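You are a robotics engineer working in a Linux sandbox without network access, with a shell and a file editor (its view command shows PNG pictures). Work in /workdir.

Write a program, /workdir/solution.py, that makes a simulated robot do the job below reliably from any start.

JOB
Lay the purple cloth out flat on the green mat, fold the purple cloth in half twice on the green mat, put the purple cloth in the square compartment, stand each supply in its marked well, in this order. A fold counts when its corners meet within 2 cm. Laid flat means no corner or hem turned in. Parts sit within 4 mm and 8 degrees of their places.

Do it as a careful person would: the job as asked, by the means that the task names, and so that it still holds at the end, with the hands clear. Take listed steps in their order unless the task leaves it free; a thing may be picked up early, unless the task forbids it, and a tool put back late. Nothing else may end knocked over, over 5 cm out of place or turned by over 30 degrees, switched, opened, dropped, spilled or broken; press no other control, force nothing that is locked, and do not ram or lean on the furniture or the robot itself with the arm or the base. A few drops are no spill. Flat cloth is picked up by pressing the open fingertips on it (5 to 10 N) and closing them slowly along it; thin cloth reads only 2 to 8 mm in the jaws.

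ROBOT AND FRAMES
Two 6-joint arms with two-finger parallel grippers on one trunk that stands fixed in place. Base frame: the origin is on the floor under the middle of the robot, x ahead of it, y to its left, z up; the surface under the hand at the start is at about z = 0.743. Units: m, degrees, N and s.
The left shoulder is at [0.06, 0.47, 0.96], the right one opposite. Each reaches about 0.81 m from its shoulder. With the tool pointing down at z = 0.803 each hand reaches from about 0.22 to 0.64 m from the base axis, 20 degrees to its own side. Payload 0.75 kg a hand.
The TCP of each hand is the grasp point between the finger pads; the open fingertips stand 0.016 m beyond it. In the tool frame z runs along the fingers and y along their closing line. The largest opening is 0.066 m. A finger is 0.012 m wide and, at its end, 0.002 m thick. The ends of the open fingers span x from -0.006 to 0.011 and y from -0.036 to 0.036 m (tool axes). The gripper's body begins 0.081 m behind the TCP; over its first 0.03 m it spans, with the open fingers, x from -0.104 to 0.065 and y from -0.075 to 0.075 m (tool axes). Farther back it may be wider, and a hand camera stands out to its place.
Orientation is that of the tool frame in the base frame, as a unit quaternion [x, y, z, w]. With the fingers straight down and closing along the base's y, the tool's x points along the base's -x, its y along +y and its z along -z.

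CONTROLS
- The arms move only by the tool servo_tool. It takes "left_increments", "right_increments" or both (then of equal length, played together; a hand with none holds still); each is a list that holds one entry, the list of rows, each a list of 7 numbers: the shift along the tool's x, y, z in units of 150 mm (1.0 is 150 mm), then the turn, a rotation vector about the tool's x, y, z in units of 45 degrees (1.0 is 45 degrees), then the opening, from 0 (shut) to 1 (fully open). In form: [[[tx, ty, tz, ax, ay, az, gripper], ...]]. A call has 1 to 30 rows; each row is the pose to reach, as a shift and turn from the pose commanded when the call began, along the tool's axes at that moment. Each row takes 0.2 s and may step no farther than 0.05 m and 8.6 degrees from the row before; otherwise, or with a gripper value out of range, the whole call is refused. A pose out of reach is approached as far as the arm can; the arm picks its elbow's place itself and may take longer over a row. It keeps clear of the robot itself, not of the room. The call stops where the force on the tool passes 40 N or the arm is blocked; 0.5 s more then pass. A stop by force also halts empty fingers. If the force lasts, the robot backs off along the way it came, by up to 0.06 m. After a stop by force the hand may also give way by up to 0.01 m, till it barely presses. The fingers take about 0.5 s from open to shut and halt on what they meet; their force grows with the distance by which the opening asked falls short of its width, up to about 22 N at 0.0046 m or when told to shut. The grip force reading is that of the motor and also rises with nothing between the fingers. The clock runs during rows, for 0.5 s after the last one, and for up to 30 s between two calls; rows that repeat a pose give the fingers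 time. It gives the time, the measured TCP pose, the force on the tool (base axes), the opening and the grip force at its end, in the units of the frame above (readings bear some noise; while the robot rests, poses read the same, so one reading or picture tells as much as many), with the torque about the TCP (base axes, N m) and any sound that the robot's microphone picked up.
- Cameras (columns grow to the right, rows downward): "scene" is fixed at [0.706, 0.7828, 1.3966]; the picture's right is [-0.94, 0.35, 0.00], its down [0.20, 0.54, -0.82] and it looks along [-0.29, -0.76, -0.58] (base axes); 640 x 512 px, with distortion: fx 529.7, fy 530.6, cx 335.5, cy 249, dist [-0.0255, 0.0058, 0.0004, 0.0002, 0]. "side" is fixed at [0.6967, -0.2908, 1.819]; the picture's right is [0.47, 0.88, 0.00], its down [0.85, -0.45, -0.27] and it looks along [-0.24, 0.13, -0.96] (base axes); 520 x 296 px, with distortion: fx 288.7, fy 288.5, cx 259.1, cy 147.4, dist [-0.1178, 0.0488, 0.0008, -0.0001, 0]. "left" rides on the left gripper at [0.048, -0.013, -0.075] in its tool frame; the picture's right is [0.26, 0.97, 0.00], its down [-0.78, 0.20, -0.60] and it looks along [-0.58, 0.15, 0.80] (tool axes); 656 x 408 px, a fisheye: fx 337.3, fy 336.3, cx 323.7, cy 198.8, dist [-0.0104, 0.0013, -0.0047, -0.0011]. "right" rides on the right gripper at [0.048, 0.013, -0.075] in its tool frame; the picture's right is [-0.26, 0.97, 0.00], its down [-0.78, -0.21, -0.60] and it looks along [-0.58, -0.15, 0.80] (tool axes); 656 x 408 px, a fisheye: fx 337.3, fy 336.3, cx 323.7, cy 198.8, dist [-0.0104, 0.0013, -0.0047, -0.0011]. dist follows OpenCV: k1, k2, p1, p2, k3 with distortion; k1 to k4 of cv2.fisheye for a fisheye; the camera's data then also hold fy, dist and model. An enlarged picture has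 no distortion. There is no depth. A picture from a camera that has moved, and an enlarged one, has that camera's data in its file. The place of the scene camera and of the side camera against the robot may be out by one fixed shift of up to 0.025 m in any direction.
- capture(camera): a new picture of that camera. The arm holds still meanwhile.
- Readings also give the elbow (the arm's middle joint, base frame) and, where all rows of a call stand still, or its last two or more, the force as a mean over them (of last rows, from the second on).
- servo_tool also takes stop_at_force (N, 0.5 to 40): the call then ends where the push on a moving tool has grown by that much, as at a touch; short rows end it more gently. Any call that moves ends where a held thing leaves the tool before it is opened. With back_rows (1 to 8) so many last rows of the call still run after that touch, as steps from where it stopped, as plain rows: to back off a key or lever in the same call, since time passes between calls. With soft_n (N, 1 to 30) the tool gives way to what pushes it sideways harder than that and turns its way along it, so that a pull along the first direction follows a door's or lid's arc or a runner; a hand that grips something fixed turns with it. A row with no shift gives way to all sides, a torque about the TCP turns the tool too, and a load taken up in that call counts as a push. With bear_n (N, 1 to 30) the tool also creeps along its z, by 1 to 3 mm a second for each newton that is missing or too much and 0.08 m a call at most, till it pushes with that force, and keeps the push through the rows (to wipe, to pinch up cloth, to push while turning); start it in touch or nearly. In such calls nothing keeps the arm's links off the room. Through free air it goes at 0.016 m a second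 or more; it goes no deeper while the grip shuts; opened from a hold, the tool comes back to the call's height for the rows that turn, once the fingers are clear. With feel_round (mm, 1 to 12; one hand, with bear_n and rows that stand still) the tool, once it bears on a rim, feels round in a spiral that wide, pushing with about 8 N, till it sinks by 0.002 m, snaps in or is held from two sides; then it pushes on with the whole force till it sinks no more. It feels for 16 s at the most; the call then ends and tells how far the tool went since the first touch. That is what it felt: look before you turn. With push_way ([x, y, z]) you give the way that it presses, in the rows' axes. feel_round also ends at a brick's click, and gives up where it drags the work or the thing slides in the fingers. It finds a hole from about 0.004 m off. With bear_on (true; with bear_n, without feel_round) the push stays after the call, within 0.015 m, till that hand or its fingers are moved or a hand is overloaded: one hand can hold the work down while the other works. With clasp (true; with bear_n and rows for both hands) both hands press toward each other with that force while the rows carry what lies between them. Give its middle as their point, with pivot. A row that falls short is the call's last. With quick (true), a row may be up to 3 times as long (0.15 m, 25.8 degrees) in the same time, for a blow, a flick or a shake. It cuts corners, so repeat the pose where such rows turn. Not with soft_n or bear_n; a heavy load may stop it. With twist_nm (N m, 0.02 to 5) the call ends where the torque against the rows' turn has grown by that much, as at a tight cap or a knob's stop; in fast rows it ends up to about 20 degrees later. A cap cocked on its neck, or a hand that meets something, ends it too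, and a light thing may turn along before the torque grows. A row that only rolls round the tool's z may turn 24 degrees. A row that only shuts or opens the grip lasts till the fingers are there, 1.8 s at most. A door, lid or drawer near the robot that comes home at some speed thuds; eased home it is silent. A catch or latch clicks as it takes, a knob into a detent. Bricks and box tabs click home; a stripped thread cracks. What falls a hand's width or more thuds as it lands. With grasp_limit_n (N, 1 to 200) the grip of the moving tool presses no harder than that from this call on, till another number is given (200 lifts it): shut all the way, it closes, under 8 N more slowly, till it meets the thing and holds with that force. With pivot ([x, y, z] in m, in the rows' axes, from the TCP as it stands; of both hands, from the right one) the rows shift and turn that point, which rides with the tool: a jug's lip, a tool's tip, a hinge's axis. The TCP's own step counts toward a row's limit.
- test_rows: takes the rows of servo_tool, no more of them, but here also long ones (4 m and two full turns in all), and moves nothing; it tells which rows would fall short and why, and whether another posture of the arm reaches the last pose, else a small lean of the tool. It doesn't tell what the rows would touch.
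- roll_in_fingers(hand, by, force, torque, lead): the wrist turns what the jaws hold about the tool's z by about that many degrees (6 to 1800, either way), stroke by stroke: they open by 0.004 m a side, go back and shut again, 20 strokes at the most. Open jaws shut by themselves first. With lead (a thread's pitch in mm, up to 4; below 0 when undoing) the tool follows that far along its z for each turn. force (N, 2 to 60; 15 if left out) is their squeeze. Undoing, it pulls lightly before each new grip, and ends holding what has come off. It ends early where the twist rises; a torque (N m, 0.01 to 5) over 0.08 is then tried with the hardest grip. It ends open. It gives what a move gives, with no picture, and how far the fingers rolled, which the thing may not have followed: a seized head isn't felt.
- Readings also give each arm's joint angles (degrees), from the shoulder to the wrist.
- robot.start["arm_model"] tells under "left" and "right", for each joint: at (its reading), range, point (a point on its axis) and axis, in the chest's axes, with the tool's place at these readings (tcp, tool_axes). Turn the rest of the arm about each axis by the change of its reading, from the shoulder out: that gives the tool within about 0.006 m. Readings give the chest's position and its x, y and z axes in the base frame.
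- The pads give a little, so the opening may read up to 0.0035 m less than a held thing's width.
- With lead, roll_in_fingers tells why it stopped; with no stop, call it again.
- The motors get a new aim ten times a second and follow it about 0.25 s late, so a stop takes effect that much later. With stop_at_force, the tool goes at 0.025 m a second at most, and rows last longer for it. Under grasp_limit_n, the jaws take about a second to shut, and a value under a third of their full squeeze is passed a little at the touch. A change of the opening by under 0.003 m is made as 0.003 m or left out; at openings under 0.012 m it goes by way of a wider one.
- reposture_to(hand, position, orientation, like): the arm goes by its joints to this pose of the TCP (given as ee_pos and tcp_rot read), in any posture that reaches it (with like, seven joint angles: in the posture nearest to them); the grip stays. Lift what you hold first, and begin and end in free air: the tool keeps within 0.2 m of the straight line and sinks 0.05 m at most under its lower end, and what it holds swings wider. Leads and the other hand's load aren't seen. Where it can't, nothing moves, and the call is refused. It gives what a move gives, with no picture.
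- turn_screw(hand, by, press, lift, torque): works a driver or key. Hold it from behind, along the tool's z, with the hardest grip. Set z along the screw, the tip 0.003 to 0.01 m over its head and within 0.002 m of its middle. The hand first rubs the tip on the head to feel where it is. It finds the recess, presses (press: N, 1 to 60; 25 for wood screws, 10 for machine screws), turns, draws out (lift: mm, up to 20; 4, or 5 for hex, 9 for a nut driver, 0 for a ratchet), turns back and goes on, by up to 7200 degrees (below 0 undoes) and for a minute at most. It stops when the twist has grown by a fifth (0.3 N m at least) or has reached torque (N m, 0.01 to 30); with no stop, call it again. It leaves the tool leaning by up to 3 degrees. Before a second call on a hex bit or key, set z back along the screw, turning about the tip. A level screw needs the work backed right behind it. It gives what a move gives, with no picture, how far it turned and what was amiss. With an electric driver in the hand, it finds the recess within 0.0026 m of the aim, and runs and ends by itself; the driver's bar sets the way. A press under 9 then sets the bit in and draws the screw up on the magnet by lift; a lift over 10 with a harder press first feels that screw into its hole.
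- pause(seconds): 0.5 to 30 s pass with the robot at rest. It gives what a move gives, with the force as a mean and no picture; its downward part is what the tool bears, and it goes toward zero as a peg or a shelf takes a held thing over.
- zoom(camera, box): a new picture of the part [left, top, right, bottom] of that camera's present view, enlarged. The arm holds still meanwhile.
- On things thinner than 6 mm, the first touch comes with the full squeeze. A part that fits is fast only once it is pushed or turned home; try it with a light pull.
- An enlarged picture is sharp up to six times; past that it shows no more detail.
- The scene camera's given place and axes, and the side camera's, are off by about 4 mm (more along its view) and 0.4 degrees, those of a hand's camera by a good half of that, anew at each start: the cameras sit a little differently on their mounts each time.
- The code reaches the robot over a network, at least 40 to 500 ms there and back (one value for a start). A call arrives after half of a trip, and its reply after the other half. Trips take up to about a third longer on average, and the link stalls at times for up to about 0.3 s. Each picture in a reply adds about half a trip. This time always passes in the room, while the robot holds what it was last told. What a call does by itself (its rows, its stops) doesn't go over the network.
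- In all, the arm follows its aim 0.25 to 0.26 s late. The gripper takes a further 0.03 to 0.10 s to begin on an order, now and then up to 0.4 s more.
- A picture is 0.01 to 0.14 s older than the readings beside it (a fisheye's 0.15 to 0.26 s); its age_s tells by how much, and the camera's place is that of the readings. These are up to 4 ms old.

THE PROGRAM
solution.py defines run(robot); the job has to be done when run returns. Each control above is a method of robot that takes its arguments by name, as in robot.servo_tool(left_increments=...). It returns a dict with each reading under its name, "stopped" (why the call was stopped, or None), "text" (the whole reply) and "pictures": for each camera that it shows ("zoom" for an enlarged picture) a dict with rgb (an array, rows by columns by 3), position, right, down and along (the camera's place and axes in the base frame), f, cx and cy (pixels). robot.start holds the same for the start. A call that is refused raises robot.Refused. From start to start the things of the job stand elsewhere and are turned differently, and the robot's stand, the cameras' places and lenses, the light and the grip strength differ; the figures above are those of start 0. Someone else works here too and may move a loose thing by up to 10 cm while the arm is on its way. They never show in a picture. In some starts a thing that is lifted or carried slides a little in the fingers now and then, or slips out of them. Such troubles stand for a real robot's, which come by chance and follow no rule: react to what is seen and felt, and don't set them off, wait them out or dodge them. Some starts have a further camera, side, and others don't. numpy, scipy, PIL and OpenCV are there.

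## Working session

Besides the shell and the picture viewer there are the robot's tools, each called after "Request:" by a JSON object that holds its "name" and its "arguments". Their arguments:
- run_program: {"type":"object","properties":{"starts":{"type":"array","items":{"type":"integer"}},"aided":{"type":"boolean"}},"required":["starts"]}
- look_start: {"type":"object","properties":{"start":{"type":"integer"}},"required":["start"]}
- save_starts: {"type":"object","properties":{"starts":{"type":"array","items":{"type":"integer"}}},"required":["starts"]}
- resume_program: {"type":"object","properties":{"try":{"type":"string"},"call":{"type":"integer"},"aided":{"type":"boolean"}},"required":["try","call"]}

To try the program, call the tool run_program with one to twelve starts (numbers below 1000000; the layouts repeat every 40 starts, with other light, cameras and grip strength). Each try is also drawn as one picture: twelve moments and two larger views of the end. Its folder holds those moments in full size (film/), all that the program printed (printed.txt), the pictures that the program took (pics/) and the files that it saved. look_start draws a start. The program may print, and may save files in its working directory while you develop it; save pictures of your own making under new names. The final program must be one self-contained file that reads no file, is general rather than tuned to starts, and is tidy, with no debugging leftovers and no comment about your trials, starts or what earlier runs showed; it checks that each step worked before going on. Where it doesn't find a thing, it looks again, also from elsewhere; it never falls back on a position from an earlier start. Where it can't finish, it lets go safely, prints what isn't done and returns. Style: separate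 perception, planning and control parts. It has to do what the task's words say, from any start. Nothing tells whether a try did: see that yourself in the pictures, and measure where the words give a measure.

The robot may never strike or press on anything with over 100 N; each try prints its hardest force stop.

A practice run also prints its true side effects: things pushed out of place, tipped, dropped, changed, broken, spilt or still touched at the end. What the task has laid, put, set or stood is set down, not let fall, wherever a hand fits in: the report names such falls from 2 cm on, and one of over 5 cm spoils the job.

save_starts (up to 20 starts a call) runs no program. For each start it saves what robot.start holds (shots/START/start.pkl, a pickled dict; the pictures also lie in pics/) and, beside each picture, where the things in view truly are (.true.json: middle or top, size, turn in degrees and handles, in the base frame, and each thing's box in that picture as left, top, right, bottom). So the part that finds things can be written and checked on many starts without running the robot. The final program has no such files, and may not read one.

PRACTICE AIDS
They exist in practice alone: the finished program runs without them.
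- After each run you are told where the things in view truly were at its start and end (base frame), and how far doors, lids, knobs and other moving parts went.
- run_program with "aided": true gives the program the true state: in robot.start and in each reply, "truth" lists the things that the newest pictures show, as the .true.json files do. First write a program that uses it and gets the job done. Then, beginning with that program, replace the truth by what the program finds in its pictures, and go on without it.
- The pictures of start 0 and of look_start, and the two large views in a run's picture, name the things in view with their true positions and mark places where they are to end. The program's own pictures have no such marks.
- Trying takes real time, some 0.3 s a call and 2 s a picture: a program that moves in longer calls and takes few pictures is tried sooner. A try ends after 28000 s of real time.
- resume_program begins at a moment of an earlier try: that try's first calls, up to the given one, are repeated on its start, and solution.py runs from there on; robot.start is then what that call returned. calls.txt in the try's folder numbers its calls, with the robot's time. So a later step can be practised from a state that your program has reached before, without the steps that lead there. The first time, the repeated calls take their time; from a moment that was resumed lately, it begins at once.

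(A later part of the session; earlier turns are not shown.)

```bash
cd /workdir/dev; wc -l src/* harness.py common.py e27.py; cat src/50_cloth_plan* src/75_cloth_moves*
```

```text
   147 src/10_geometry.py
   252 src/20_view.py
   136 src/30_cloth_view.py
   231 src/35_supply_view.py
   168 src/40_arm.py
   283 src/50_cloth_plan.py
   106 src/55_supply_plan.py
   260 src/60_rig.py
    60 src/70_calibrate.py
   273 src/75_cloth_moves.py
   131 src/77_cloth_steps.py
   273 src/80_supply_moves.py
    93 harness.py
    30 common.py
    32 e27.py
  2475 total
# ======================================================================================
# Planning: holds on the cloth and the ways to lay it
# ======================================================================================
# A hold is a dict from hand to fingertip pose.
#
# In a nip one fingertip presses on the cloth `bite` inside its edge, and the other sweeps up to it along
# `way`: the hem then stands up flat between the jaws. `tips` is the level pose with the tips on the edge.
# A sweep is the reverse: the inner fingertip pins the cloth while the other one strokes it flat up to the edge.
Nip = collections.namedtuple("Nip", "tips way bite layers")

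NIP_BITE = 0.022
FLAP = 0.016
PINCH_INSETS = {1: (0.017, 0.017), 2: (0.02, 0.015)}
FARTHEST_HANG = 0.72


def work_centre(mat):
    """The place on the mat for the open cloth that both arms reach best."""
    return np.array([np.clip(0.46, mat[0] - 0.022, mat[0] + 0.026), mat[1] + 0.02, MAT_Z])


def middle_of(hold):
    return np.mean([tips[:3, 3] for tips in hold.values()], 0)


def line_of(hold):
    """From the right hand's fingertips to the left hand's."""
    return at_height(hold["left"][:3, 3] - hold["right"][:3, 3], 0.0)


def moved(hold, shift):
    return {h: shifted(tips, shift) for h, tips in hold.items()}


def placed(hold, middle, swing):
    """The hold moved to a new middle and turned by so many degrees."""
    move = nudge(np.append(middle - middle_of(hold), UP * math.radians(swing)), middle_of(hold))
    return {h: move @ tips for h, tips in hold.items()}


def widened(hold, extra):
    return {h: shifted(tips, SIDE[h] * unit(line_of(hold)) * extra / 2) for h, tips in hold.items()}


def reachable(arms, hold):
    """The poses in free air, leaning as the reach, the platform and the other hand demand."""
    poses = {}
    for h, tips in hold.items():
        found = arms[h].within_reach(tips, most=70.0)
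        poses[h] = (arms[h].reaching(tips[:3, 3], yaw_and_lean(tips[:3, :3])[0]) if found is None
                    else arms[h].off_platform(found))
    if len(poses) == 2:
        near = min(poses, key=lambda h: poses[h][0, 3])
        for _ in range(12):
            if room_between(arms, poses) < HAND_ROOM:
                poses[near] = swung(poses[near], bearing(-SIDE[near] * line_of(poses)), 2.0)
    return poses


def nip_options(arm, point, inward, bite=NIP_BITE, layers=1, least_tilt=0.0):
    """(cost, nip) for a point on the cloth's edge, the most upright and square to the edge first."""
    options, outward = [], arm.azimuth(point)
    for quarter, skew in itertools.product((90, -90), (0, 10, -10, 20, -20, 32, -32, 46, -46, 65, -65)):
        way, depth = heading(bearing(inward) + skew), bite / math.cos(math.radians(min(abs(skew), 40)))
        farthest = point + way * (depth if way @ heading(outward) > 0 else 0.3 * depth)
        tips = arm.level_pose(farthest if point[0] > 0.35 else point + 0.3 * depth * way, bearing(way) + quarter, least_tilt)
        if tips is not None:
            cost = (skew / 28) ** 2 + (tilt_of(tips[:3, 2]) / 30) ** 2 + abs(wrap(bearing(way) + quarter - outward)) / 600
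            options.append((cost, Nip(pose(point, tips[:3, :3]), way, depth, layers)))
    return sorted(options, key=lambda option: option[0])


def astride(nip, opening, step):
    """The pose with the inner fingertip at the nip's bite and the outer one lower by `step`."""
    roll = turn(np.cross(nip.way, UP) * step / max(opening, 0.01))
    return pose(nip.tips[:3, 3] + nip.way * (nip.bite - opening / 2), roll @ nip.tips[:3, :3])


def closed(nips):
    """The hold in which the nips end."""
    return {h: shifted(nip.tips, nip.way * nip.bite) for h, nip in nips.items()}


def best_pair(arms, options):
    """The cheapest nips for both hands that keep them clear of each other; or None."""
    for pair in sorted(itertools.product(*options), key=lambda pair: pair[0][0] + pair[1][0]):
        nips = {h: nip for h, (_, nip) in zip(HANDS, pair)}
        if min(room_between(arms, hold) for hold in (closed(nips), {h: n.tips for h, n in nips.items()})) > HAND_ROOM:
            return nips
    return None


def edge_options(arm, shape, index, distance, bite, z=MAT_Z):
    """Nip options at that distance along the outline from one of its points."""
    inward = across(unit(shape.along(index, distance + 0.014) - shape.along(index, distance - 0.014)))
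    return nip_options(arm, at_height(shape.along(index, distance), z), inward, bite)


def single_nip(arms, shape, index, bite, hands=HANDS, z=MAT_Z):
    """The better hand's nip beside a tip of the outline; or None."""
    options = [(cost - 2 * SIDE[h] * shape.outline[index, 1], {h: nip}) for h in hands for sense in (1, -1)
               for cost, nip in edge_options(arms[h], shape, index, sense * bite, bite, z)[:1]]
    return min(options, key=lambda option: option[0])[1] if options else None


def double_nip(arms, shape, spots, bite):
    """Nips at two spots (a tip's index and a distance from it), and each hand's yaw for the taut edge; or None."""
    spots = sorted(spots, key=lambda spot: -shape.along(*spot)[1])
    runs = {h: bearing(shape.along(k, d + 0.02 * np.sign(d)) - shape.along(k, d - 0.014 * np.sign(d)))
            for h, (k, d) in zip(HANDS, spots)}
    nips = best_pair(arms, [edge_options(arms[h], shape, *spot, bite) for h, spot in zip(HANDS, spots)])
    if nips is None:
        return None
    return nips, {h: -90 * SIDE[h] * np.sign(-nip.tips[:3, 0] @ heading(runs[h])) for h, nip in nips.items()}


def likely_hems(shape):
    """(log odds, first, last) that the outline runs along one hem between two of its tips, the likeliest first."""
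    angles, found = shape.angles(0.016), []
    for pair in itertools.combinations(shape.tips(), 2):
        spots = shape.outline[list(pair)]
        chord, normal = length(spots[1] - spots[0]) / CLOTH_SIDE, across(unit(spots[1] - spots[0]))
        bulge, ends = min((np.abs((shape.stretch(*ends) - spots[0]) @ normal).max(), ends)
                          for ends in (pair, pair[::-1]))
        blunt = np.maximum(angles[list(pair)] - 95, 0).sum()
        found.append((24 * abs((shape.centre - spots[0]) @ normal) - 5 * bulge - 0.038 * blunt - 0.7
                      - 4 * max(0.93 - chord, 0) - 28 * max(chord - 1.02, 0.5 - chord, 0), *ends))
    return sorted(found, reverse=True)


def farthest_pair(shape):
    """Indices of the outline's two points farthest apart, the one nearer to the robot first."""
    apart = length(shape.outline[:, None] - shape.outline)
    return sorted(np.unravel_index(apart.argmax(), apart.shape), key=lambda k: shape.outline[k, 0])


def unfolding_moves(shape, last_move, last_area, inset):
    """Two-handed holds worth trying on this silhouette, the most promising first."""
    share, hems = shape.area / CLOTH_SIDE ** 2, likely_hems(shape)
    if share > 0.65:
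        def merit(odds, first, last):
            chord = shape.outline[last] - shape.outline[first]
            was_held = last_move == "hem" and chord[1] < -0.8 * length(chord)
            return (0.3 * max(odds, 0.0) + 3 - 12 * max(0.98 - length(chord) / CLOTH_SIDE, 0) - was_held
                    - 0.5 * abs(unit(chord)[0]))
        hems = sorted(((merit(*hem), *hem[1:]) for hem in hems if hem[0] > -1.5), reverse=True)
    stuck = last_move == "hem" and shape.area < min(last_area * 1.1, 0.65 * CLOTH_SIDE ** 2)
    moves = [("hem", [(first, inset), (last, -inset)]) for odds, first, last in hems if odds > -0.3 and not stuck]
    near, far = farthest_pair(shape)
    if last_move != "skew" and length(shape.outline[near] - shape.outline[far]) > 1.06 * CLOTH_SIDE:
        moves += [("skew", [(far, -sense * inset), (near, sense * 0.07)]) for sense in (1, -1)]
    if last_move == "skew":
        moves += [("hem", [(first, inset), (last, -inset)]) for odds, first, last in hems[:1] if odds > -1.0]
    return moves


def squared_up(arms, hold, yaws, middle, share):
    """The hold moved to a new middle, and turned by that share toward lying along y with the given yaws."""
    poses = placed(hold, middle, share * wrap(90 - bearing(line_of(hold))))
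    for h, tips in hold.items():
        outward = arms[h].azimuth(tips[:3, 3])
        yaw = outward + wrap(yaw_and_lean(tips[:3, :3])[0] - outward)
        poses[h] = pose(poses[h][:3, 3], tool_axes(yaw + share * (yaws[h] - yaw)))
    return poses


def way_down(last, way, drop, run):
    """Places from which cloth, hanging `drop` long, is drawn over the table along `way` and down to the last one."""
    knee = 0.82 * drop
    return [last + UP * height - way * back
            for back, height in ((run, drop + 0.025), (run - 0.02, drop), (min(knee + 0.02, run - 0.05), knee),
                                 (0.04, 0.035), (0.0, 0.0))]


def way_over_edge(last, drop, mat):
    """Places from which hanging cloth is drawn up over the table's near edge, which strokes its corners straight.

    Where the robot's platform leaves no gap, the cloth is just drawn down on the table away from the robot.
    """
    edge = mat[0] - MAT_HALF[0] - MAT_MARGIN
    if edge < PLATFORM_FRONT + 0.03:
        return way_down(last, heading(0.0), drop, last[0] - PLATFORM_FRONT - 0.035)
    gap = max(edge - 0.05, PLATFORM_FRONT + 0.012)
    course = ((gap + 0.05, drop + 0.03), (gap, drop + 0.02), (gap, drop - 0.03), (edge + 0.1 * drop, drop - 0.05),
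              (edge + 0.62 * drop, 0.52 * drop), (last[0] - 0.03, 0.038))
    return [np.array([x, last[1], MAT_Z + height]) for x, height in course] + [last]


def is_open(shape):
    """Whether the cloth lies so nearly square that smoothing may do the rest."""
    return shape.area > 0.85 * CLOTH_SIDE ** 2 and shape.sides().min() > 0.28 and shape.faults()[0].max() < 0.032


def is_flat(shape, slack=0.0):
    """Whether no corner or hem is turned in. A corner that merely curls up looks short too, but stays pointed."""
    blunt, wavy = shape.faults()
    blunt += 0.3 * np.maximum(shape.tip_widths() - 0.02, 0.0)
    return shape.sides().min() > 0.324 - slack and blunt.max() < 0.0105 + slack and wavy.max() < 0.0065 + slack


def is_on_mat(shape, mat):
    return (np.abs(shape.quadrangle() - mat[:2]) < MAT_HALF + 0.003).all()


def rough_spots(shape, held_corners=()):
    """(point, inward, bite) of the sweeps that lay out turned or raised corners and hems."""
    corners, (blunt, wavy), sides = shape.quadrangle(), shape.faults(), shape.sides()
    spots = []
    for k, corner in enumerate(corners):
        if k in held_corners or blunt[k] > 0.0065 or (not held_corners and min(sides[k - 1], sides[k]) < 0.325):
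            spots.append((corner, unit(corners.mean(0) - corner), blunt[k]))
        hem = np.linspace(corner, corners[(k + 1) % 4], 40)[4:-4]
        missing = -shape.depth(hem)
        if missing.max() > 0.005 + 0.003 * bool(held_corners):
            spots.append((hem[missing.argmax()], across(unit(hem[-1] - hem[0])), missing.max()))
    return [(at_height(point, MAT_Z), inward, np.clip(2 * missing + 0.022, 0.045, 0.075)) for point, inward, missing in spots]


def sweep_turns(arms, spots):
    """The nips for sweeping the spots, for both hands at once where they have room."""
    queues = {h: [] for h in HANDS}
    for point, inward, bite in spots:
        options = {h: nip_options(arms[h], point, inward, bite) for h in HANDS}
        able = [h for h in HANDS if options[h]]
        if able:
            hand = min(able, key=lambda h: options[h][0][0] - 2 * SIDE[h] * point[1])
            queues[hand].append(options[hand])
    turns = []
    for pair in itertools.zip_longest(*queues.values()):
        both = all(pair) and best_pair(arms, [options[:4] for options in pair])
        turns += [both] if both else [{h: options[0][1]} for h, options in zip(HANDS, pair) if options]
    return turns


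def crease_ends(arms, corners, insets):
    """The hold just inside the middles of a quadrangle's last and second edge, as upright as can be; or None."""
    ends = {"left": at_height(corners[0] + corners[3], 2 * MAT_Z) / 2, "right": at_height(corners[1] + corners[2], 2 * MAT_Z) / 2}
    line = unit(ends["left"] - ends["right"])
    for tilts in sorted(itertools.product(range(0, 43, 2), range(-10, 43, 2)), key=lambda pair: pair[0] ** 2 + 3 * pair[1] ** 2):
        hold = {h: pose(ends[h] - SIDE[h] * line * inset, tool_axes(bearing(-line), SIDE[h] * tilt))
                for h, inset, tilt in zip(HANDS, insets, tilts)}
        if room_between(arms, hold) > HAND_ROOM and all(arms[h].manages(hold[h]) for h in HANDS):
            return hold
    return None


def strip_centre(arms, mat):
    """The place for the once folded cloth where the hands best reach the middles of its near and far edges."""
    def margin(centre):
        near, far = (pose(centre + [x, 0.0, 0.0], tool_axes(0.0, tilt)) for x, tilt in ((-0.064, 27.0), (0.069, 2.0)))
        return min(arms["left"].slack(arms["left"].wrist(near)), arms["right"].slack(arms["right"].wrist(far)),
                   arms["left"].room_from_platform(near) - PLATFORM_ROOM)

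    return max((mat + [x, y, 0.0] for x in np.arange(-0.10, 0.05, 0.01) for y in np.arange(-0.04, 0.041, 0.01)), key=margin)


def rolled(arms, hold, degrees):
    """The hold with the fingertips swung away from the robot by so much, or by as much more as the reach demands."""
    for angle in np.arange(degrees, 61.0, 2.0):
        poses = {h: swung(tips, 0.0, angle) for h, tips in hold.items()}
        if all(arms[h].slack(arms[h].wrist(tips)) >= -0.002 for h, tips in poses.items()):
            break
    return poses


def sliding_course(arm, start, goal, swing):
    """Poses with level fingertips that go from start to goal and turn by so many degrees, leaning the least."""
    yaw, shares = arm.azimuth((start + goal) / 2) - swing / 2, np.linspace(0, 1, 8 + int(abs(swing) / 5))
    for tilt in range(0, 43, 3):
        course = [pose(start + share * (goal - start), tool_axes(yaw + share * swing, tilt)) for share in shares]
        if all(map(arm.manages, course)):
            return course
    raise Setback("the cloth is out of reach")


def shear_of(corners):
    """How far the opposite edges of a nearly square quadrangle are shifted against each other."""
    return (length(corners[0] - corners[2]) - length(corners[1] - corners[3])) / math.sqrt(2)


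def skew_of(corners):
    """By how many degrees a quadrangle is turned from lying square with the table."""
    return bearing(corners[2] + corners[3] - corners[0] - corners[1] - across(corners[0] + corners[3] - corners[1] - corners[2]))
# ======================================================================================
# Control: handling the cloth
# ======================================================================================

PRESS_FORCE = 10.0
GATHERED_GAP = 0.008
TAUT_FORCE = 3.5
FINGER_STEP = {1: 0.0007, 4: 0.002}
PINCH_OPENING = 0.045


def survey(rig, centre, half=MAT_HALF + 0.04, hands=HANDS, z=MAT_Z + 0.002):
    """The cloth's silhouette round a place; without the overhead camera the hands' cameras help out."""
    views = [rig.look_at(camera, at_height(box_corners(centre, half), MAT_Z)) for camera in rig.fixed]
    if "side" not in rig.fixed:
        aside = 0.16 + 0.10 * (len(hands) - 1)
        rig.go({h: [rig.arms[h].reaching(centre + [-0.03, aside * SIDE[h], 0.36], -90 * SIDE[h])] for h in hands},
               opening=FULL_OPENING, rest=True)
        views += [rig.look(h) for h in hands]
    shape = Silhouette(views, centre, z=z)
    if not shape.found:
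        raise Setback("the purple cloth was not found")
    return shape


def travel(rig, holds, **options):
    """Pass through a list of holds in free air."""
    holds = [reachable(rig.arms, hold) for hold in holds]
    rig.go({h: [hold[h] for hold in holds] for h in holds[0]}, **options)


def touch(rig, hold, force):
    """Come to rest just above the poses, then press the fingertips on the table."""
    rig.settle(reachable(rig.arms, moved(hold, UP * 0.012)), 0.002, 2)
    rig.follow({h: [shifted(t, UP * 0.004), shifted(t, rig.give(h, -UP * force * 0.7))] for h, t in hold.items()})
    say("  first force", [rig.force(h).round(1) for h in hold])  #D
    for _ in range(4):
        excess = {h: rig.force(h)[2] - force for h in hold}
        shifts = {h: rig.give(h, UP * np.clip(0.8 * f, -7, 5)) for h, f in excess.items() if not -1.5 < f < 7}
        if not shifts:
            break
        rig.push(shifts)
    say("  force", err(rig, hold), [rig.force(h).round(1) for h in hold], "level", [round(float(rig.tips(h)[2, 1]) * 57.3, 1) for h in hold])  #D


def stroke(rig, courses, widths):
    """Move the jaws through the widths while the pressing hands go through the matching poses."""
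    rig.work({h: [twist_between(poses[0], t) for t in poses[1:]] for h, poses in courses.items()}, widths[1:])


def nip_edge(rig, nips, shape):
    """Check the cloth's edge from close by and nip it; gives the hold, or None if the cloth is no longer there."""
    widths = np.linspace(max(nip.bite for nip in nips.values()) + 0.008, GATHERED_GAP, 7)
    hover = {h: astride(nip, widths[0], FINGER_STEP[nip.layers]) for h, nip in nips.items()}
    travel(rig, [moved(hover, UP * 0.09), moved(hover, UP * 0.035)], opening=widths[0], rest=True)
    aimed = {}
    for h, nip in nips.items():
        view = rig.look(h)
        if not shape.agrees_with(view, nip.tips[:3, 3]):
            say("RES DISAGREE", h)  #D
            return None
        offset = edge_offset(view, nip.tips[:3, 3] + UP * 0.002 * nip.layers, nip.way)
        say("  edge", h, offset and mm(offset))  #D
        aimed[h] = nip._replace(tips=shifted(nip.tips, nip.way * np.clip(offset or 0.0, -0.015, 0.015 / nip.layers ** 3)))
    courses = {h: [astride(nip, w, FINGER_STEP[nip.layers]) for w in widths] for h, nip in aimed.items()}
    touch(rig, {h: poses[0] for h, poses in courses.items()}, PRESS_FORCE)
    stroke(rig, courses, widths)
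    rig.push({h: [nip.way * 0.003 + rig.give(h, UP * PRESS_FORCE * ease) for ease in (0.3, 0.5, 0.7, 1.0)]
              for h, nip in nips.items()}, [GATHERED_GAP, 0.0])
    return closed(aimed)


def release(rig, hold, outward, room=0.034):
    """Open the jaws with the inner fingers nearly still, then rise outward, which tips the flaps over."""
    rig.grip(hold, 0.009)
    course = ((0.15, 0.0), (0.3, 0.0), (0.44, 0.001), (0.62, 0.005), (0.82, 0.014), (1.0, 0.045))
    holds = [reachable(rig.arms, {h: shifted(t, outward[h] * room * out - t[:3, 2] * up) for h, t in hold.items()})
             for out, up in course]
    rig.follow({h: [step[h] for step in holds] for h in hold}, np.linspace(0.009, room, 4)[1:])


def let_go(rig, hold, outward, opening=0.026):
    """Open the jaws while moving on just above the table, so that the flaps in them are laid outward."""
    holds = [reachable(rig.arms, moved(hold, outward * d)) for d in (0.004, 0.008, 0.013, 0.022, 0.036)]
    rig.follow({h: [step[h] for step in holds] for h in hold}, np.array([0.3, 0.6, 1.0]) * opening)


def put_back(rig, hold, nips):
    """Give up a hold where it was taken."""
    back = {h: shifted(t, UP * 0.007 - nips[h].way * 0.004) for h, t in hold.items()}
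    travel(rig, [back], pace=0.02)
    release(rig, back, {h: -nips[h].way for h in hold})


def pick_up(rig, nips, shape, least_gap=EMPTY_GAP):
    """A hold with cloth in every hand, which is lifted a little; or else None, with the hands parked."""
    hold = nips and nip_edge(rig, nips, shape)
    if not hold:
        park(rig)
        return None
    travel(rig, [moved(hold, UP * 0.04)], opening=0.0, pace=0.014)
    nipped(rig, nips)  #D
    if all(rig.gap(h) > least_gap for h in hold):
        return hold
    put_back(rig, hold, nips)
    park(rig)
    return None


def sweep(rig, spots, beyond=0.012):
    """Pin the cloth inside each spot with one fingertip and stroke it flat with the other."""
    for nips in sweep_turns(rig.arms, spots):
        widths = np.linspace(0.003, min(max(nip.bite for nip in nips.values()) + beyond, 0.064), 8)
        rises = np.minimum(widths / 20, 0.001)
        courses = {h: [shifted(astride(nip, w, -rise), UP * rise / 2) for w, rise in zip(widths, rises)]
                   for h, nip in nips.items()}
        first, last = ({h: poses[k] for h, poses in courses.items()} for k in (0, -1))
        travel(rig, [moved(first, UP * 0.08), moved(first, UP * 0.012)], opening=widths[0], rest=True)
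        touch(rig, first, 7.0)
        stroke(rig, courses, widths)
        park(rig, list(nips))


def tension(rig):
    line = unit(rig.place("left") - rig.place("right"))
    return line @ (rig.force("right") - rig.force("left")) / 2


def stretch(rig, hold, widest=0.36):
    """Draw the hands apart until the cloth between them is just taut; gives the width gained."""
    extra = 0.0
    while tension(rig) < TAUT_FORCE and length(line_of(hold)) + extra < widest and holding(rig, hold):
        extra += 0.016
        travel(rig, [widened(hold, extra)])
    say("RES  taut", round(length(line_of(hold)) + extra, 3), round(tension(rig), 1), [rig.gap(h) for h in hold])  #D
    return min(extra - np.clip(0.002 * (tension(rig) - 1.5), 0.0, 0.02), widest - length(line_of(hold)))


def trail(rig, hand, mat):
    """Let the cloth hang from one hand, then draw it along the mat so that its lowest corner trails."""
    arm, side = rig.arms[hand], SIDE[hand]
    near, far = max(mat[0] - 0.17, 0.27), min(mat[0] + 0.19, 0.63)
    places = [at_height(rig.place(hand), max(rig.place(hand)[2] - MAT_Z, 0.10)), at_height(mat, 0.46),
              [near, mat[1] - 0.02 - 0.17 * side, 0.48], [near + 0.05, mat[1] + 0.02 * side, 0.32],
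              [far - 0.02, mat[1] + 0.17 * side, 0.035], [far, mat[1] + 0.18 * side, 0.008]]
    poses = [arm.reaching(np.add(place, UP * MAT_Z), -50 * side) for place in places]
    rig.go({hand: poses})
    let_go(rig, {hand: poses[-1]}, heading(35 * side))
    park(rig)


def spread(rig, hold, yaws, mat, aside, outward):
    """Let the cloth hang taut between the hands and draw it down on the mat, toward the robot or outward."""
    drop, way = CLOTH_SIDE - FLAP, heading(0.0 if outward else 180.0)
    last = work_centre(mat) + way * (CLOTH_SIDE / 2 - FLAP) + [0.0, aside, 0.006]
    places = way_over_edge(last, drop, mat) if outward else way_down(last, way, drop, min(drop + 0.11, FARTHEST_HANG - last[0]))
    start, first = middle_of(hold) + UP * 0.08, places[0] + UP * 0.015
    extra = max(0.23 - length(line_of(hold)), 0.0)
    rise = [widened(squared_up(rig.arms, hold, yaws, start + share * (first - start) + UP * lift, share), share * extra)
            for share, lift in ((0.5, 0.12), (1.0, 0.0))]
    travel(rig, [moved(hold, UP * 0.08)] + rise)
    taut = widened(rise[-1], stretch(rig, rise[-1]))
    travel(rig, [moved(taut, place - first) for place in places])
    let_go(rig, moved(taut, last - first), way)
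    park(rig)


def iron(rig, shape, centre):
    """Press on two corners with shut fingers and drag the open cloth to a place, which also smooths it."""
    corners, inset = shape.quadrangle(), 0.02
    away = -1.0 if shape.centre[0] > centre[0] - 0.002 else 1.0
    starts = {}
    for h, (own, opposite, other) in zip(HANDS, ((0, 3, 1), (1, 2, 0)) if away < 0 else ((3, 0, 2), (2, 1, 3))):
        inward = unit(corners[opposite] - corners[own])
        edge = shape.entry(corners[own] + inset * unit(corners[other] - corners[own]), inward)
        starts[h] = at_height(edge + 0.012 * inward, MAT_Z)
    x = np.mean([start[0] for start in starts.values()])
    x += away * max(away * (centre[0] - x) + CLOTH_SIDE / 2 - 0.01, 0.018)
    width = max(length(starts["left"] - starts["right"]) + 0.002, CLOTH_SIDE - 2 * inset + 0.008)
    shifts = {h: np.array([x, centre[1] + SIDE[h] * width / 2, MAT_Z]) - starts[h] for h in HANDS}
    hold = {}
    for h, arm in rig.arms.items():
        for back in np.arange(0.0, 0.2, 0.005):
            place = starts[h] + shifts[h] + [-away * back, 0.0, 0.0]
            tips = arm.reaching(place, None if away > 0 else -10 * SIDE[h])
            hold[h] = shifted(tips, -shifts[h])
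            if length(tips[:3, 3] - place) < 0.001:
                break
    hold = reachable(rig.arms, hold)
    travel(rig, [moved(hold, UP * 0.08), moved(hold, UP * 0.012)], opening=0.0, rest=True)
    touch(rig, hold, 5.0)
    rig.push({h: np.outer(np.linspace(0, 1, 7)[1:], shifts[h]) for h in HANDS})
    park(rig)


def square_up(rig, shape):
    """Press on the ends of the open cloth's shorter diagonal with shut fingers, and draw it out to its true length."""
    short, long = sorted(shape.quadrangle()[[[0, 2], [3, 1]]], key=lambda ends: length(ends[0] - ends[1]))
    line, gain = at_height(unit(short[0] - short[1]), 0.0), (length(long[0] - long[1]) - length(short[0] - short[1])) / 2
    hold = reachable(rig.arms, {h: rig.arms[h].reaching(at_height(end, MAT_Z) - SIDE[h] * line * 0.035)
                                for h, end in zip(HANDS, short)})
    travel(rig, [moved(hold, UP * 0.08), moved(hold, UP * 0.012)], opening=0.0, rest=True)
    touch(rig, hold, 5.0)
    wanted = (rig.place("left") - rig.place("right")) @ line + gain + 0.001
    for _ in range(3):
        missing = wanted - (rig.place("left") - rig.place("right")) @ line
        if missing < 0.001:
            break
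        rig.push({h: np.outer([0.5, 1.0], SIDE[h] * line * (missing / 2 + 0.001)) for h in HANDS})
    say("RES squared", mm(gain), mm(wanted - (rig.place("left") - rig.place("right")) @ line))  #D
    park(rig)


def slide(rig, shape, goal, swing):
    """Press on the cloth's middle with the right hand's open fingers and slide it to a place, turning it."""
    course = sliding_course(rig.arms["right"], at_height(shape.centre, MAT_Z + 0.002), at_height(goal, MAT_Z + 0.002), swing)
    hold = {"right": course[0]}
    travel(rig, [moved(hold, UP * 0.08), moved(hold, UP * 0.02)], opening=0.06, rest=True)
    touch(rig, hold, 7.0)
    sink = UP * (rig.place("right")[2] - course[0][2, 3]) + rig.give("right", -UP * 7.0)
    rig.follow({"right": [shifted(tips, sink) for tips in course[1:]]})
    say("RES slid", round(swing), rig.force("right").round(), mm(rig.place("right") - at_height(goal, MAT_Z)))  #D
    park(rig, ["right"])


def pinch(rig, hold, opening, force):
    """Press the open fingertips on the cloth and close them along it, which raises a ridge between the jaws."""
    touch(rig, hold, force)
    rig.grip(hold, np.linspace(opening - 0.004, 0.010, 10))
    rig.push({h: [rig.give(h, UP * force * ease) for ease in (0.3, 0.6, 1.0)] for h in hold}, 0.0)


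def unpinch(rig, hold, opening):
    """Smooth the ridge out again by opening the fingers on the cloth."""
    rig.push({h: [rig.give(h, -UP * 6.0)] * 10 for h in hold}, np.linspace(0.008, opening + 0.006, 10))
    park(rig)


def hang_and_lay(rig, hold, crease, mat):
    """Lift the cloth by the ends of its new crease until the halves hang together, and draw it onto the mat."""
    way, drop, swing = heading(0.0), CLOTH_SIDE / 2 - 0.01, wrap(90 - bearing(line_of(hold)))
    travel(rig, [rolled(rig.arms, moved(hold, UP * 0.18), 0.0)], pace=0.03)
    hanging(rig, hold)  #D
    if not holding(rig, hold):
        raise Setback("the cloth slipped from the fingers")
    turning = [rolled(rig.arms, placed(hold, middle_of(hold) + UP * 0.18, part), 0.0)
               for part in np.linspace(0, swing, 2 + int(abs(swing) / 20))[1:]]
    course = [rolled(rig.arms, placed(hold, place, swing), -18.0) for place in way_over_edge(crease, drop, mat)]
    travel(rig, turning + course[:2], pace=0.03)
    hanging(rig, hold)  #D
    travel(rig, course[2:4], pace=0.02)
    hanging(rig, hold)  #D
    travel(rig, course[4:], pace=0.02, rest=True)
    stacked(rig, "draped", way)  #D
    leaving = ((0.012, 0.002, 0.0), (0.02, 0.006, 0.002), (0.028, 0.012, 0.008), (0.034, 0.02, 0.02), (0.034, 0.03, 0.05))
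    holds = [reachable(rig.arms, {h: shifted(t, UP * (up + width / 2 * abs(t[2, 1])) + way * out) for h, t in course[-1].items()})
             for width, out, up in leaving]
    rig.follow({h: [step[h] for step in holds] for h in hold}, [width for width, _, _ in leaving])
    park(rig)


def drag_into(rig, hold, compartment, flap):
    """Draw the folded cloth by its crease over the compartment's wall and lay it on the floor."""
    tips, way = hold["right"], -compartment[:3, 1]
    wall, end = (compartment[:3, 3] + way * reach for reach in (-COMPARTMENT_HALF, COMPARTMENT_HALF - flap - 0.012))
    places = [at_height(wall - way * 0.03, RIM_Z + 0.016), at_height(wall + way * 0.03, RIM_Z + 0.016),
              end - way * 0.06 + UP * 0.016, end + UP * 0.01]
    holds = [{"right": pose(place, tips[:3, :3])} for place in places]
    travel(rig, holds, pace=0.02, rest=True)
    stacked(rig, "dragged", way)  #D
    release(rig, holds[-1], {"right": way}, 0.02)
    closeup(rig, compartment[:3, 3], "rel", 0.08)  #D
    sweep(rig, [(end + way * flap + UP * 0.003, -way, flap + 0.03)], beyond=-0.008)
```

```bash
cd /workdir/dev; cat src/77_cloth_steps* e27.py common.py
```

```text
# ======================================================================================
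# Control: the cloth's steps of the job
# ======================================================================================


def fetch_heap(rig, mat, bite):
    """Bring the cloth from beside the mat onto it."""
    centre = mat + [0.08, 0.35, 0.0]
    shape = survey(rig, centre, 0.24, ["left"], MAT_Z)
    angles = shape.angles(0.02)
    for index in sorted(shape.tips(), key=lambda k: angles[k] / 2000 + 0.3 * shape.outline[k, 1]
                        - length(shape.outline[k] - shape.centre)):
        nips = single_nip(rig.arms, shape, index, bite, ["left"], TABLE_Z)
        if nips:
            break
    draw(shape, closed(nips), "heap")  #D
    if not pick_up(rig, nips, shape):
        return False
    rig.go({"left": [rig.arms["left"].reaching(at_height(shape.centre + [0.02, -0.05], MAT_Z + 0.44))]})
    trail(rig, "left", mat)
    return True


def smooth_out(rig, shape, mat, slack, held_corners):
    """Sweep and drag the open cloth in turn while that promises to get it flat; gives its last silhouette."""
    for count in range(4):
        draw(shape, {}, "smooth%d" % count, [s[0] for s in rough_spots(shape, () if count else held_corners)])  #D
        if count % 2 or (count and is_flat(shape, slack + 0.001)):
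            iron(rig, shape, work_centre(mat))
        else:
            sweep(rig, rough_spots(shape, () if count else held_corners))
        shape = survey(rig, mat)
        say("RES   smoothed", count, mm(shape.faults()), mm(shape.sides()), "open", SPY.truth["purple cloth"]["lies_open"], mm(SPY.truth["purple cloth"]["top_z"] - MAT_Z), mm(ordered()[:, 2] - MAT_Z), "shear", mm(shear_of(shape.quadrangle())), mm(shear_of(ordered()[:, :2])))  #D
        tucked = shape.faults()[0].max() > (0.0135 if count else 0.018) + slack or (count and shape.sides().min() < 0.305)
        if (is_flat(shape, slack + 0.001 * bool(count)) and is_on_mat(shape, mat)) or tucked:
            break
    for _ in range(2):
        if is_flat(shape, slack + 0.001) and abs(shear_of(shape.quadrangle())) > 0.005:
            square_up(rig, shape)
            shape = survey(rig, mat)
            say("RES   shear", mm(shear_of(shape.quadrangle())), mm(shear_of(ordered()[:, :2])), mm(shape.faults()), mm(shape.sides()))  #D
    return shape


def position(rig, shape, mat, goal, swing, play):
    """Slide the cloth to a place and turn it by so many degrees, to within the play; gives its new silhouette."""
    wanted = skew_of(shape.quadrangle()) + swing
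    for _ in range(4):
        if abs(swing) < 4 and (np.abs(shape.centre - goal[:2]) < play).all():
            break
        slide(rig, shape, goal, swing)
        shape = survey(rig, mat)
        swing = wrap(wanted - skew_of(shape.quadrangle()), 90.0)
        say("RES left over", round(swing), mm(shape.centre - goal[:2]), mm(shape.sides())); draw(shape, {}, "slid")  #D
    return shape


def lay_flat(rig, mat):
    last_move, last_area, misses, outward = "trail", 0.0, 0, False
    for count in range(24):
        shape, slack = survey(rig, mat), 0.001 * max(count - 8, 0)
        report("RES %d after %s: area %.2f" % (count, last_move, shape.area / CLOTH_SIDE ** 2))  #D
        if shape.area > 0.8 * CLOTH_SIDE ** 2: say("RES   faults", mm(shape.faults()), mm(shape.sides()))  #D
        if is_open(shape) and not misses:
            shape = smooth_out(rig, shape, mat, slack, (2, 3) if outward else (0, 1))
            if is_flat(shape, slack + 0.001):
                draw(shape, {}, "flat")  #D
                return shape
        bite = NIP_BITE + 0.008 * (misses // 2 % 3)
        plans = ((move, spots, double_nip(rig.arms, shape, spots, bite))
                 for move, spots in unfolding_moves(shape, last_move, last_area, bite - 0.004)[misses // 2:])
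        move, spots, (nips, yaws) = next((plan for plan in plans if plan[2]), ("trail", None, (None, None)))
        nips = nips or next(filter(None, (single_nip(rig.arms, shape, k, bite) for k in farthest_pair(shape))), None)
        draw(shape, closed(nips), move)  #D
        hold = pick_up(rig, nips, shape)
        if not hold:
            misses += 1
            continue
        last_move, last_area, misses = move, shape.area, 0
        if yaws:
            overhang = abs(max(spots, key=lambda spot: shape.along(*spot)[1])[1])
            outward = move == "hem" and (shape.area > 0.8 * CLOTH_SIDE ** 2 or VARIANT["edge"])
            say("RES outward", outward)  #D
            spread(rig, hold, yaws, mat, 0.0 if move == "hem" else -0.012 - 0.4 * overhang, outward)
        else:
            trail(rig, *hold, mat)
    raise Setback("the cloth could not be laid flat")


def fold_in_half(rig, shape, mat, centre, layers):
    """Fold the open cloth across, or the folded one along the table's x, and lay it round `centre`; gives its silhouette."""
    for attempt in range(5):
        hold = crease_ends(rig.arms, np.roll(shape.quadrangle(), 1 - layers, 0), PINCH_INSETS[layers])
        if hold is None:
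            break
        opening, force, in_turn = (PINCH_OPENING, 8.0, False) if layers == 1 else VARIANT["pinches"][attempt]
        say("RES tilts", [round(tilt_of(t[:3, 2])) for t in hold.values()], mm(middle_of(hold)))  #D
        travel(rig, [moved(hold, UP * 0.09), moved(hold, UP * 0.03)], opening=opening, rest=True)
        if all(shape.agrees_with(rig.look(h), tips[:3, 3]) for h, tips in hold.items()):
            for hands in (("right",), ("left",)) if in_turn else (HANDS,):
                pinch(rig, {h: hold[h] for h in hands}, opening, force)
            if gathered(rig, hold, (opening, force, in_turn), layers):
                hold = widened(hold, 0.003)
                travel(rig, [rolled(rig.arms, moved(hold, UP * 0.06), 0.0)], pace=0.02)
                if layers > 1: gathered(rig, hold, "lifted", layers)  #D
                hang_and_lay(rig, hold, centre + [CLOTH_SIDE / 4 - FLAP, 0.0, 0.004 + 0.003 * layers], mat)
                return survey(rig, mat)
            unpinch(rig, hold, opening)
        else:
            park(rig)
        shape = survey(rig, mat)
    raise Setback("the cloth could not be pinched up for folding")


def stow_cloth(rig, shape, mat):
    """Turn the folded cloth's crease to the compartment and draw it in; gives its silhouette there."""
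    swing = -90.0
    for _ in range(5):
        compartment = survey_case(rig, mat) @ pose(COMPARTMENT)
        before = np.clip(carry(compartment, [0.0, 0.255, 0.0])[:2], mat[:2] - MAT_HALF + 0.1, mat[:2] + MAT_HALF - 0.1)
        swing += bearing(compartment[:3, 0]) - skew_of(shape.quadrangle())
        shape, swing = position(rig, shape, mat, before, swing, [0.01, 0.025]), 0.0
        stacked(rig, "slid", heading(-90.0))  #D
        near, far = at_height(shape.quadrangle()[1:3], MAT_Z)
        options = nip_options(rig.arms["right"], (near + far) / 2, np.cross(UP, unit(far - near)), VARIANT["bite"], layers=4)
        hold = pick_up(rig, options and {"right": options[0][1]}, shape)
        if hold:
            drag_into(rig, hold, compartment, VARIANT["bite"] - 0.004)
            return survey(rig, compartment[:3, 3], 0.16, ["right"])
        shape = survey(rig, mat)
    raise Setback("the folded cloth could not be picked up")
DEADLINE = 2000
def gathered(rig, hold, tag, layers):
    if layers > 1:
        for h in hold: keep(rig.look(h), "pinch" + h)
    closeup(rig, middle_of(hold), "pinch", 0.12)
    line = unit(line_of(hold)); cs = (true_corners()[VARIANT["order"]] - middle_of(hold)) @ np.array([np.cross(line, UP), line, UP]).T
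    say("RES pinch", tag, [round(rig.gap(h) * 1000, 1) for h in hold], mm(cs[:, :2]))
    if layers == 1: return holding(rig, hold)
    return holding(rig, hold) and abs(cs[1, 0] - cs[2, 0]) < 0.312
def experiment(robot):
    n = start_number(); VARIANT.update(bite=(0.024, 0.03)[n // 2 % 2], edge=False)
    first = [(0.046, 13.0, False), (0.046, 13.0, True), (0.046, 8.0, False)][n % 3]
    VARIANT["pinches"] = [first, (0.046, 16.0, not first[2]), (0.052, 13.0, False), (0.058, 13.0, False), (0.064, 13.0, False)]
    rig = Rig(robot); park(rig); SPY.mat = mat = locate_mat(rig); calibrate_arms(rig, mat); park(rig); checkpoint(rig, "cal"); say("RES cams", rig.fixed)
    for bite in (0.022, 0.03, 0.038, 0.03):
        try:
            if fetch_heap(rig, mat, bite): break
        except Setback as why: setback(why); retreat(rig, mat)
    for attempt in range(6):
        try:
            shape = lay_flat(rig, mat); note_flat(); checkpoint(rig, "flat"); VARIANT["edge"] = n % 2 == 1
            shape = fold_in_half(rig, shape, mat, strip_centre(rig.arms, mat), 1); draw(shape, {}, "F1"); checkpoint(rig, "F1"); say("RES fold1", mm(shape.sides())); stacked(rig, "released", heading(0.0))
            if shape.sides().max() > 0.35 or sorted(shape.sides())[1] > 0.18: continue
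            shape = fold_in_half(rig, shape, mat, np.array([max(0.35, mat[0] - 0.10), mat[1] - 0.09, MAT_Z]), 2); draw(shape, {}, "F2"); checkpoint(rig, "F2"); say("RES fold2", mm(shape.sides())); spread = stacked(rig, "released", heading(0.0))
            closeup(rig, at_height(shape.centre, MAT_Z), "F2s", 0.08)
            if 27 < spread < 200 or shape.sides().max() > 0.2: continue
            shape = stow_cloth(rig, shape, mat); draw(shape, {}, "box"); stacked(rig, "boxed", heading(-90.0)); checkpoint(rig, "box")
            c = at_height(shape.centre, MAT_Z); closeup(rig, c, "boxs", 0.08)
            break
        except Setback as why: setback(why); retreat(rig, mat)
    else: return
    bench = Bench(mat, survey_case(rig, mat)); stow_supplies(rig, bench); say("RES END", [s.name for s in bench.waiting])
TN = dict(zip(SUPPLIES, ("small glue pot", "blue pin tube", "red ribbon roll", "gold thread bobbin", "small foam ball")))
VARIANT = {}
def true_centre(s): return true(SPY.truth[TN[s]]["centre"]) if TN[s] in SPY.truth else np.zeros(3)
def true_tilt(s): return SPY.truth.get(TN[s], {}).get("tilt")
def true_case():
    t = SPY.truth.get("square compartment", dict(top=[0, 0, 0], yaw=0)); yaw = t["yaw"]; yaw = wrap(yaw, 90.0)
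    return pose(at_height(true(t["top"]), RIM_Z), turn(UP * math.radians(yaw))) @ pose([-0.153, 0, 0])
def case_error(case): return mm((case - true_case())[:2, 3]) + [round(bearing(case[:3, 0]) - bearing(true_case()[:3, 0]), 1)]
def seat_error(s): return mm(true_centre(s) - well_of(true_case(), s) - UP * (s.height / 2 - WELL_DEPTH))
def spread_of(cs): return mm(length(cs[:, None] - cs).max())
def nipped(rig, nips): say("RES nipped", [(h[0], round(rig.gap(h) * 1000, 1), mm(n.bite), round(tilt_of(n.tips[:3, 2]))) for h, n in nips.items()])
def setback(why): say("RES SETBACK", why, [l.split(" in ")[-1] for l in traceback.format_exc().split("\n") if l.startswith("  File")][1:])
def hanging(rig, hold):
    closeup(rig, middle_of({h: rig.tips(h) for h in hold}) - UP * 0.07, "hang", 0.13)
    line = unit(line_of({h: rig.tips(h) for h in hold})); A = np.array([np.cross(line, UP), line, UP]).T
    say("RES hanging", [round(rig.gap(h) * 1000, 1) for h in hold], mm((true_corners()[VARIANT["order"]] - np.mean([rig.place(h) for h in hold], 0)) @ A))
def stacked(rig, tag, way, held=False):
    rig.robot.capture(camera=rig.fixed[-1]); cs = true_corners(); A = np.array([way, np.cross(UP, way), UP]).T
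    if spread_of(cs) > 200:
        o = VARIANT["order"]
        say("RES", tag[:8], [mm(np.append(((cs[a] - cs[b]) @ A)[:2], (cs[[a, b], 2] - MAT_Z))) for a, b in ((o[0], o[1]), (o[3], o[2]))])
    else: say("RES", tag[:8], spread_of(cs), mm((cs[VARIANT["order"]] - at_height(cs.mean(0), MAT_Z)) @ A))
    return spread_of(cs)
def ordered():
    cs = true_corners(); d = cs - cs.mean(0)
    return cs[[int((d[:, 0] * sx + d[:, 1] * sy).argmax()) for sx, sy in ((-1, 1), (-1, -1), (1, -1), (1, 1))]]
def note_flat():
    "order: top to bottom of the final stack"
    cs = true_corners(); d = cs - cs.mean(0); k = lambda sx, sy: int((d[:, 0] * sx + d[:, 1] * sy).argmax())
    VARIANT["order"] = [k(-1, -1), k(1, -1), k(1, 1), k(-1, 1)]
```

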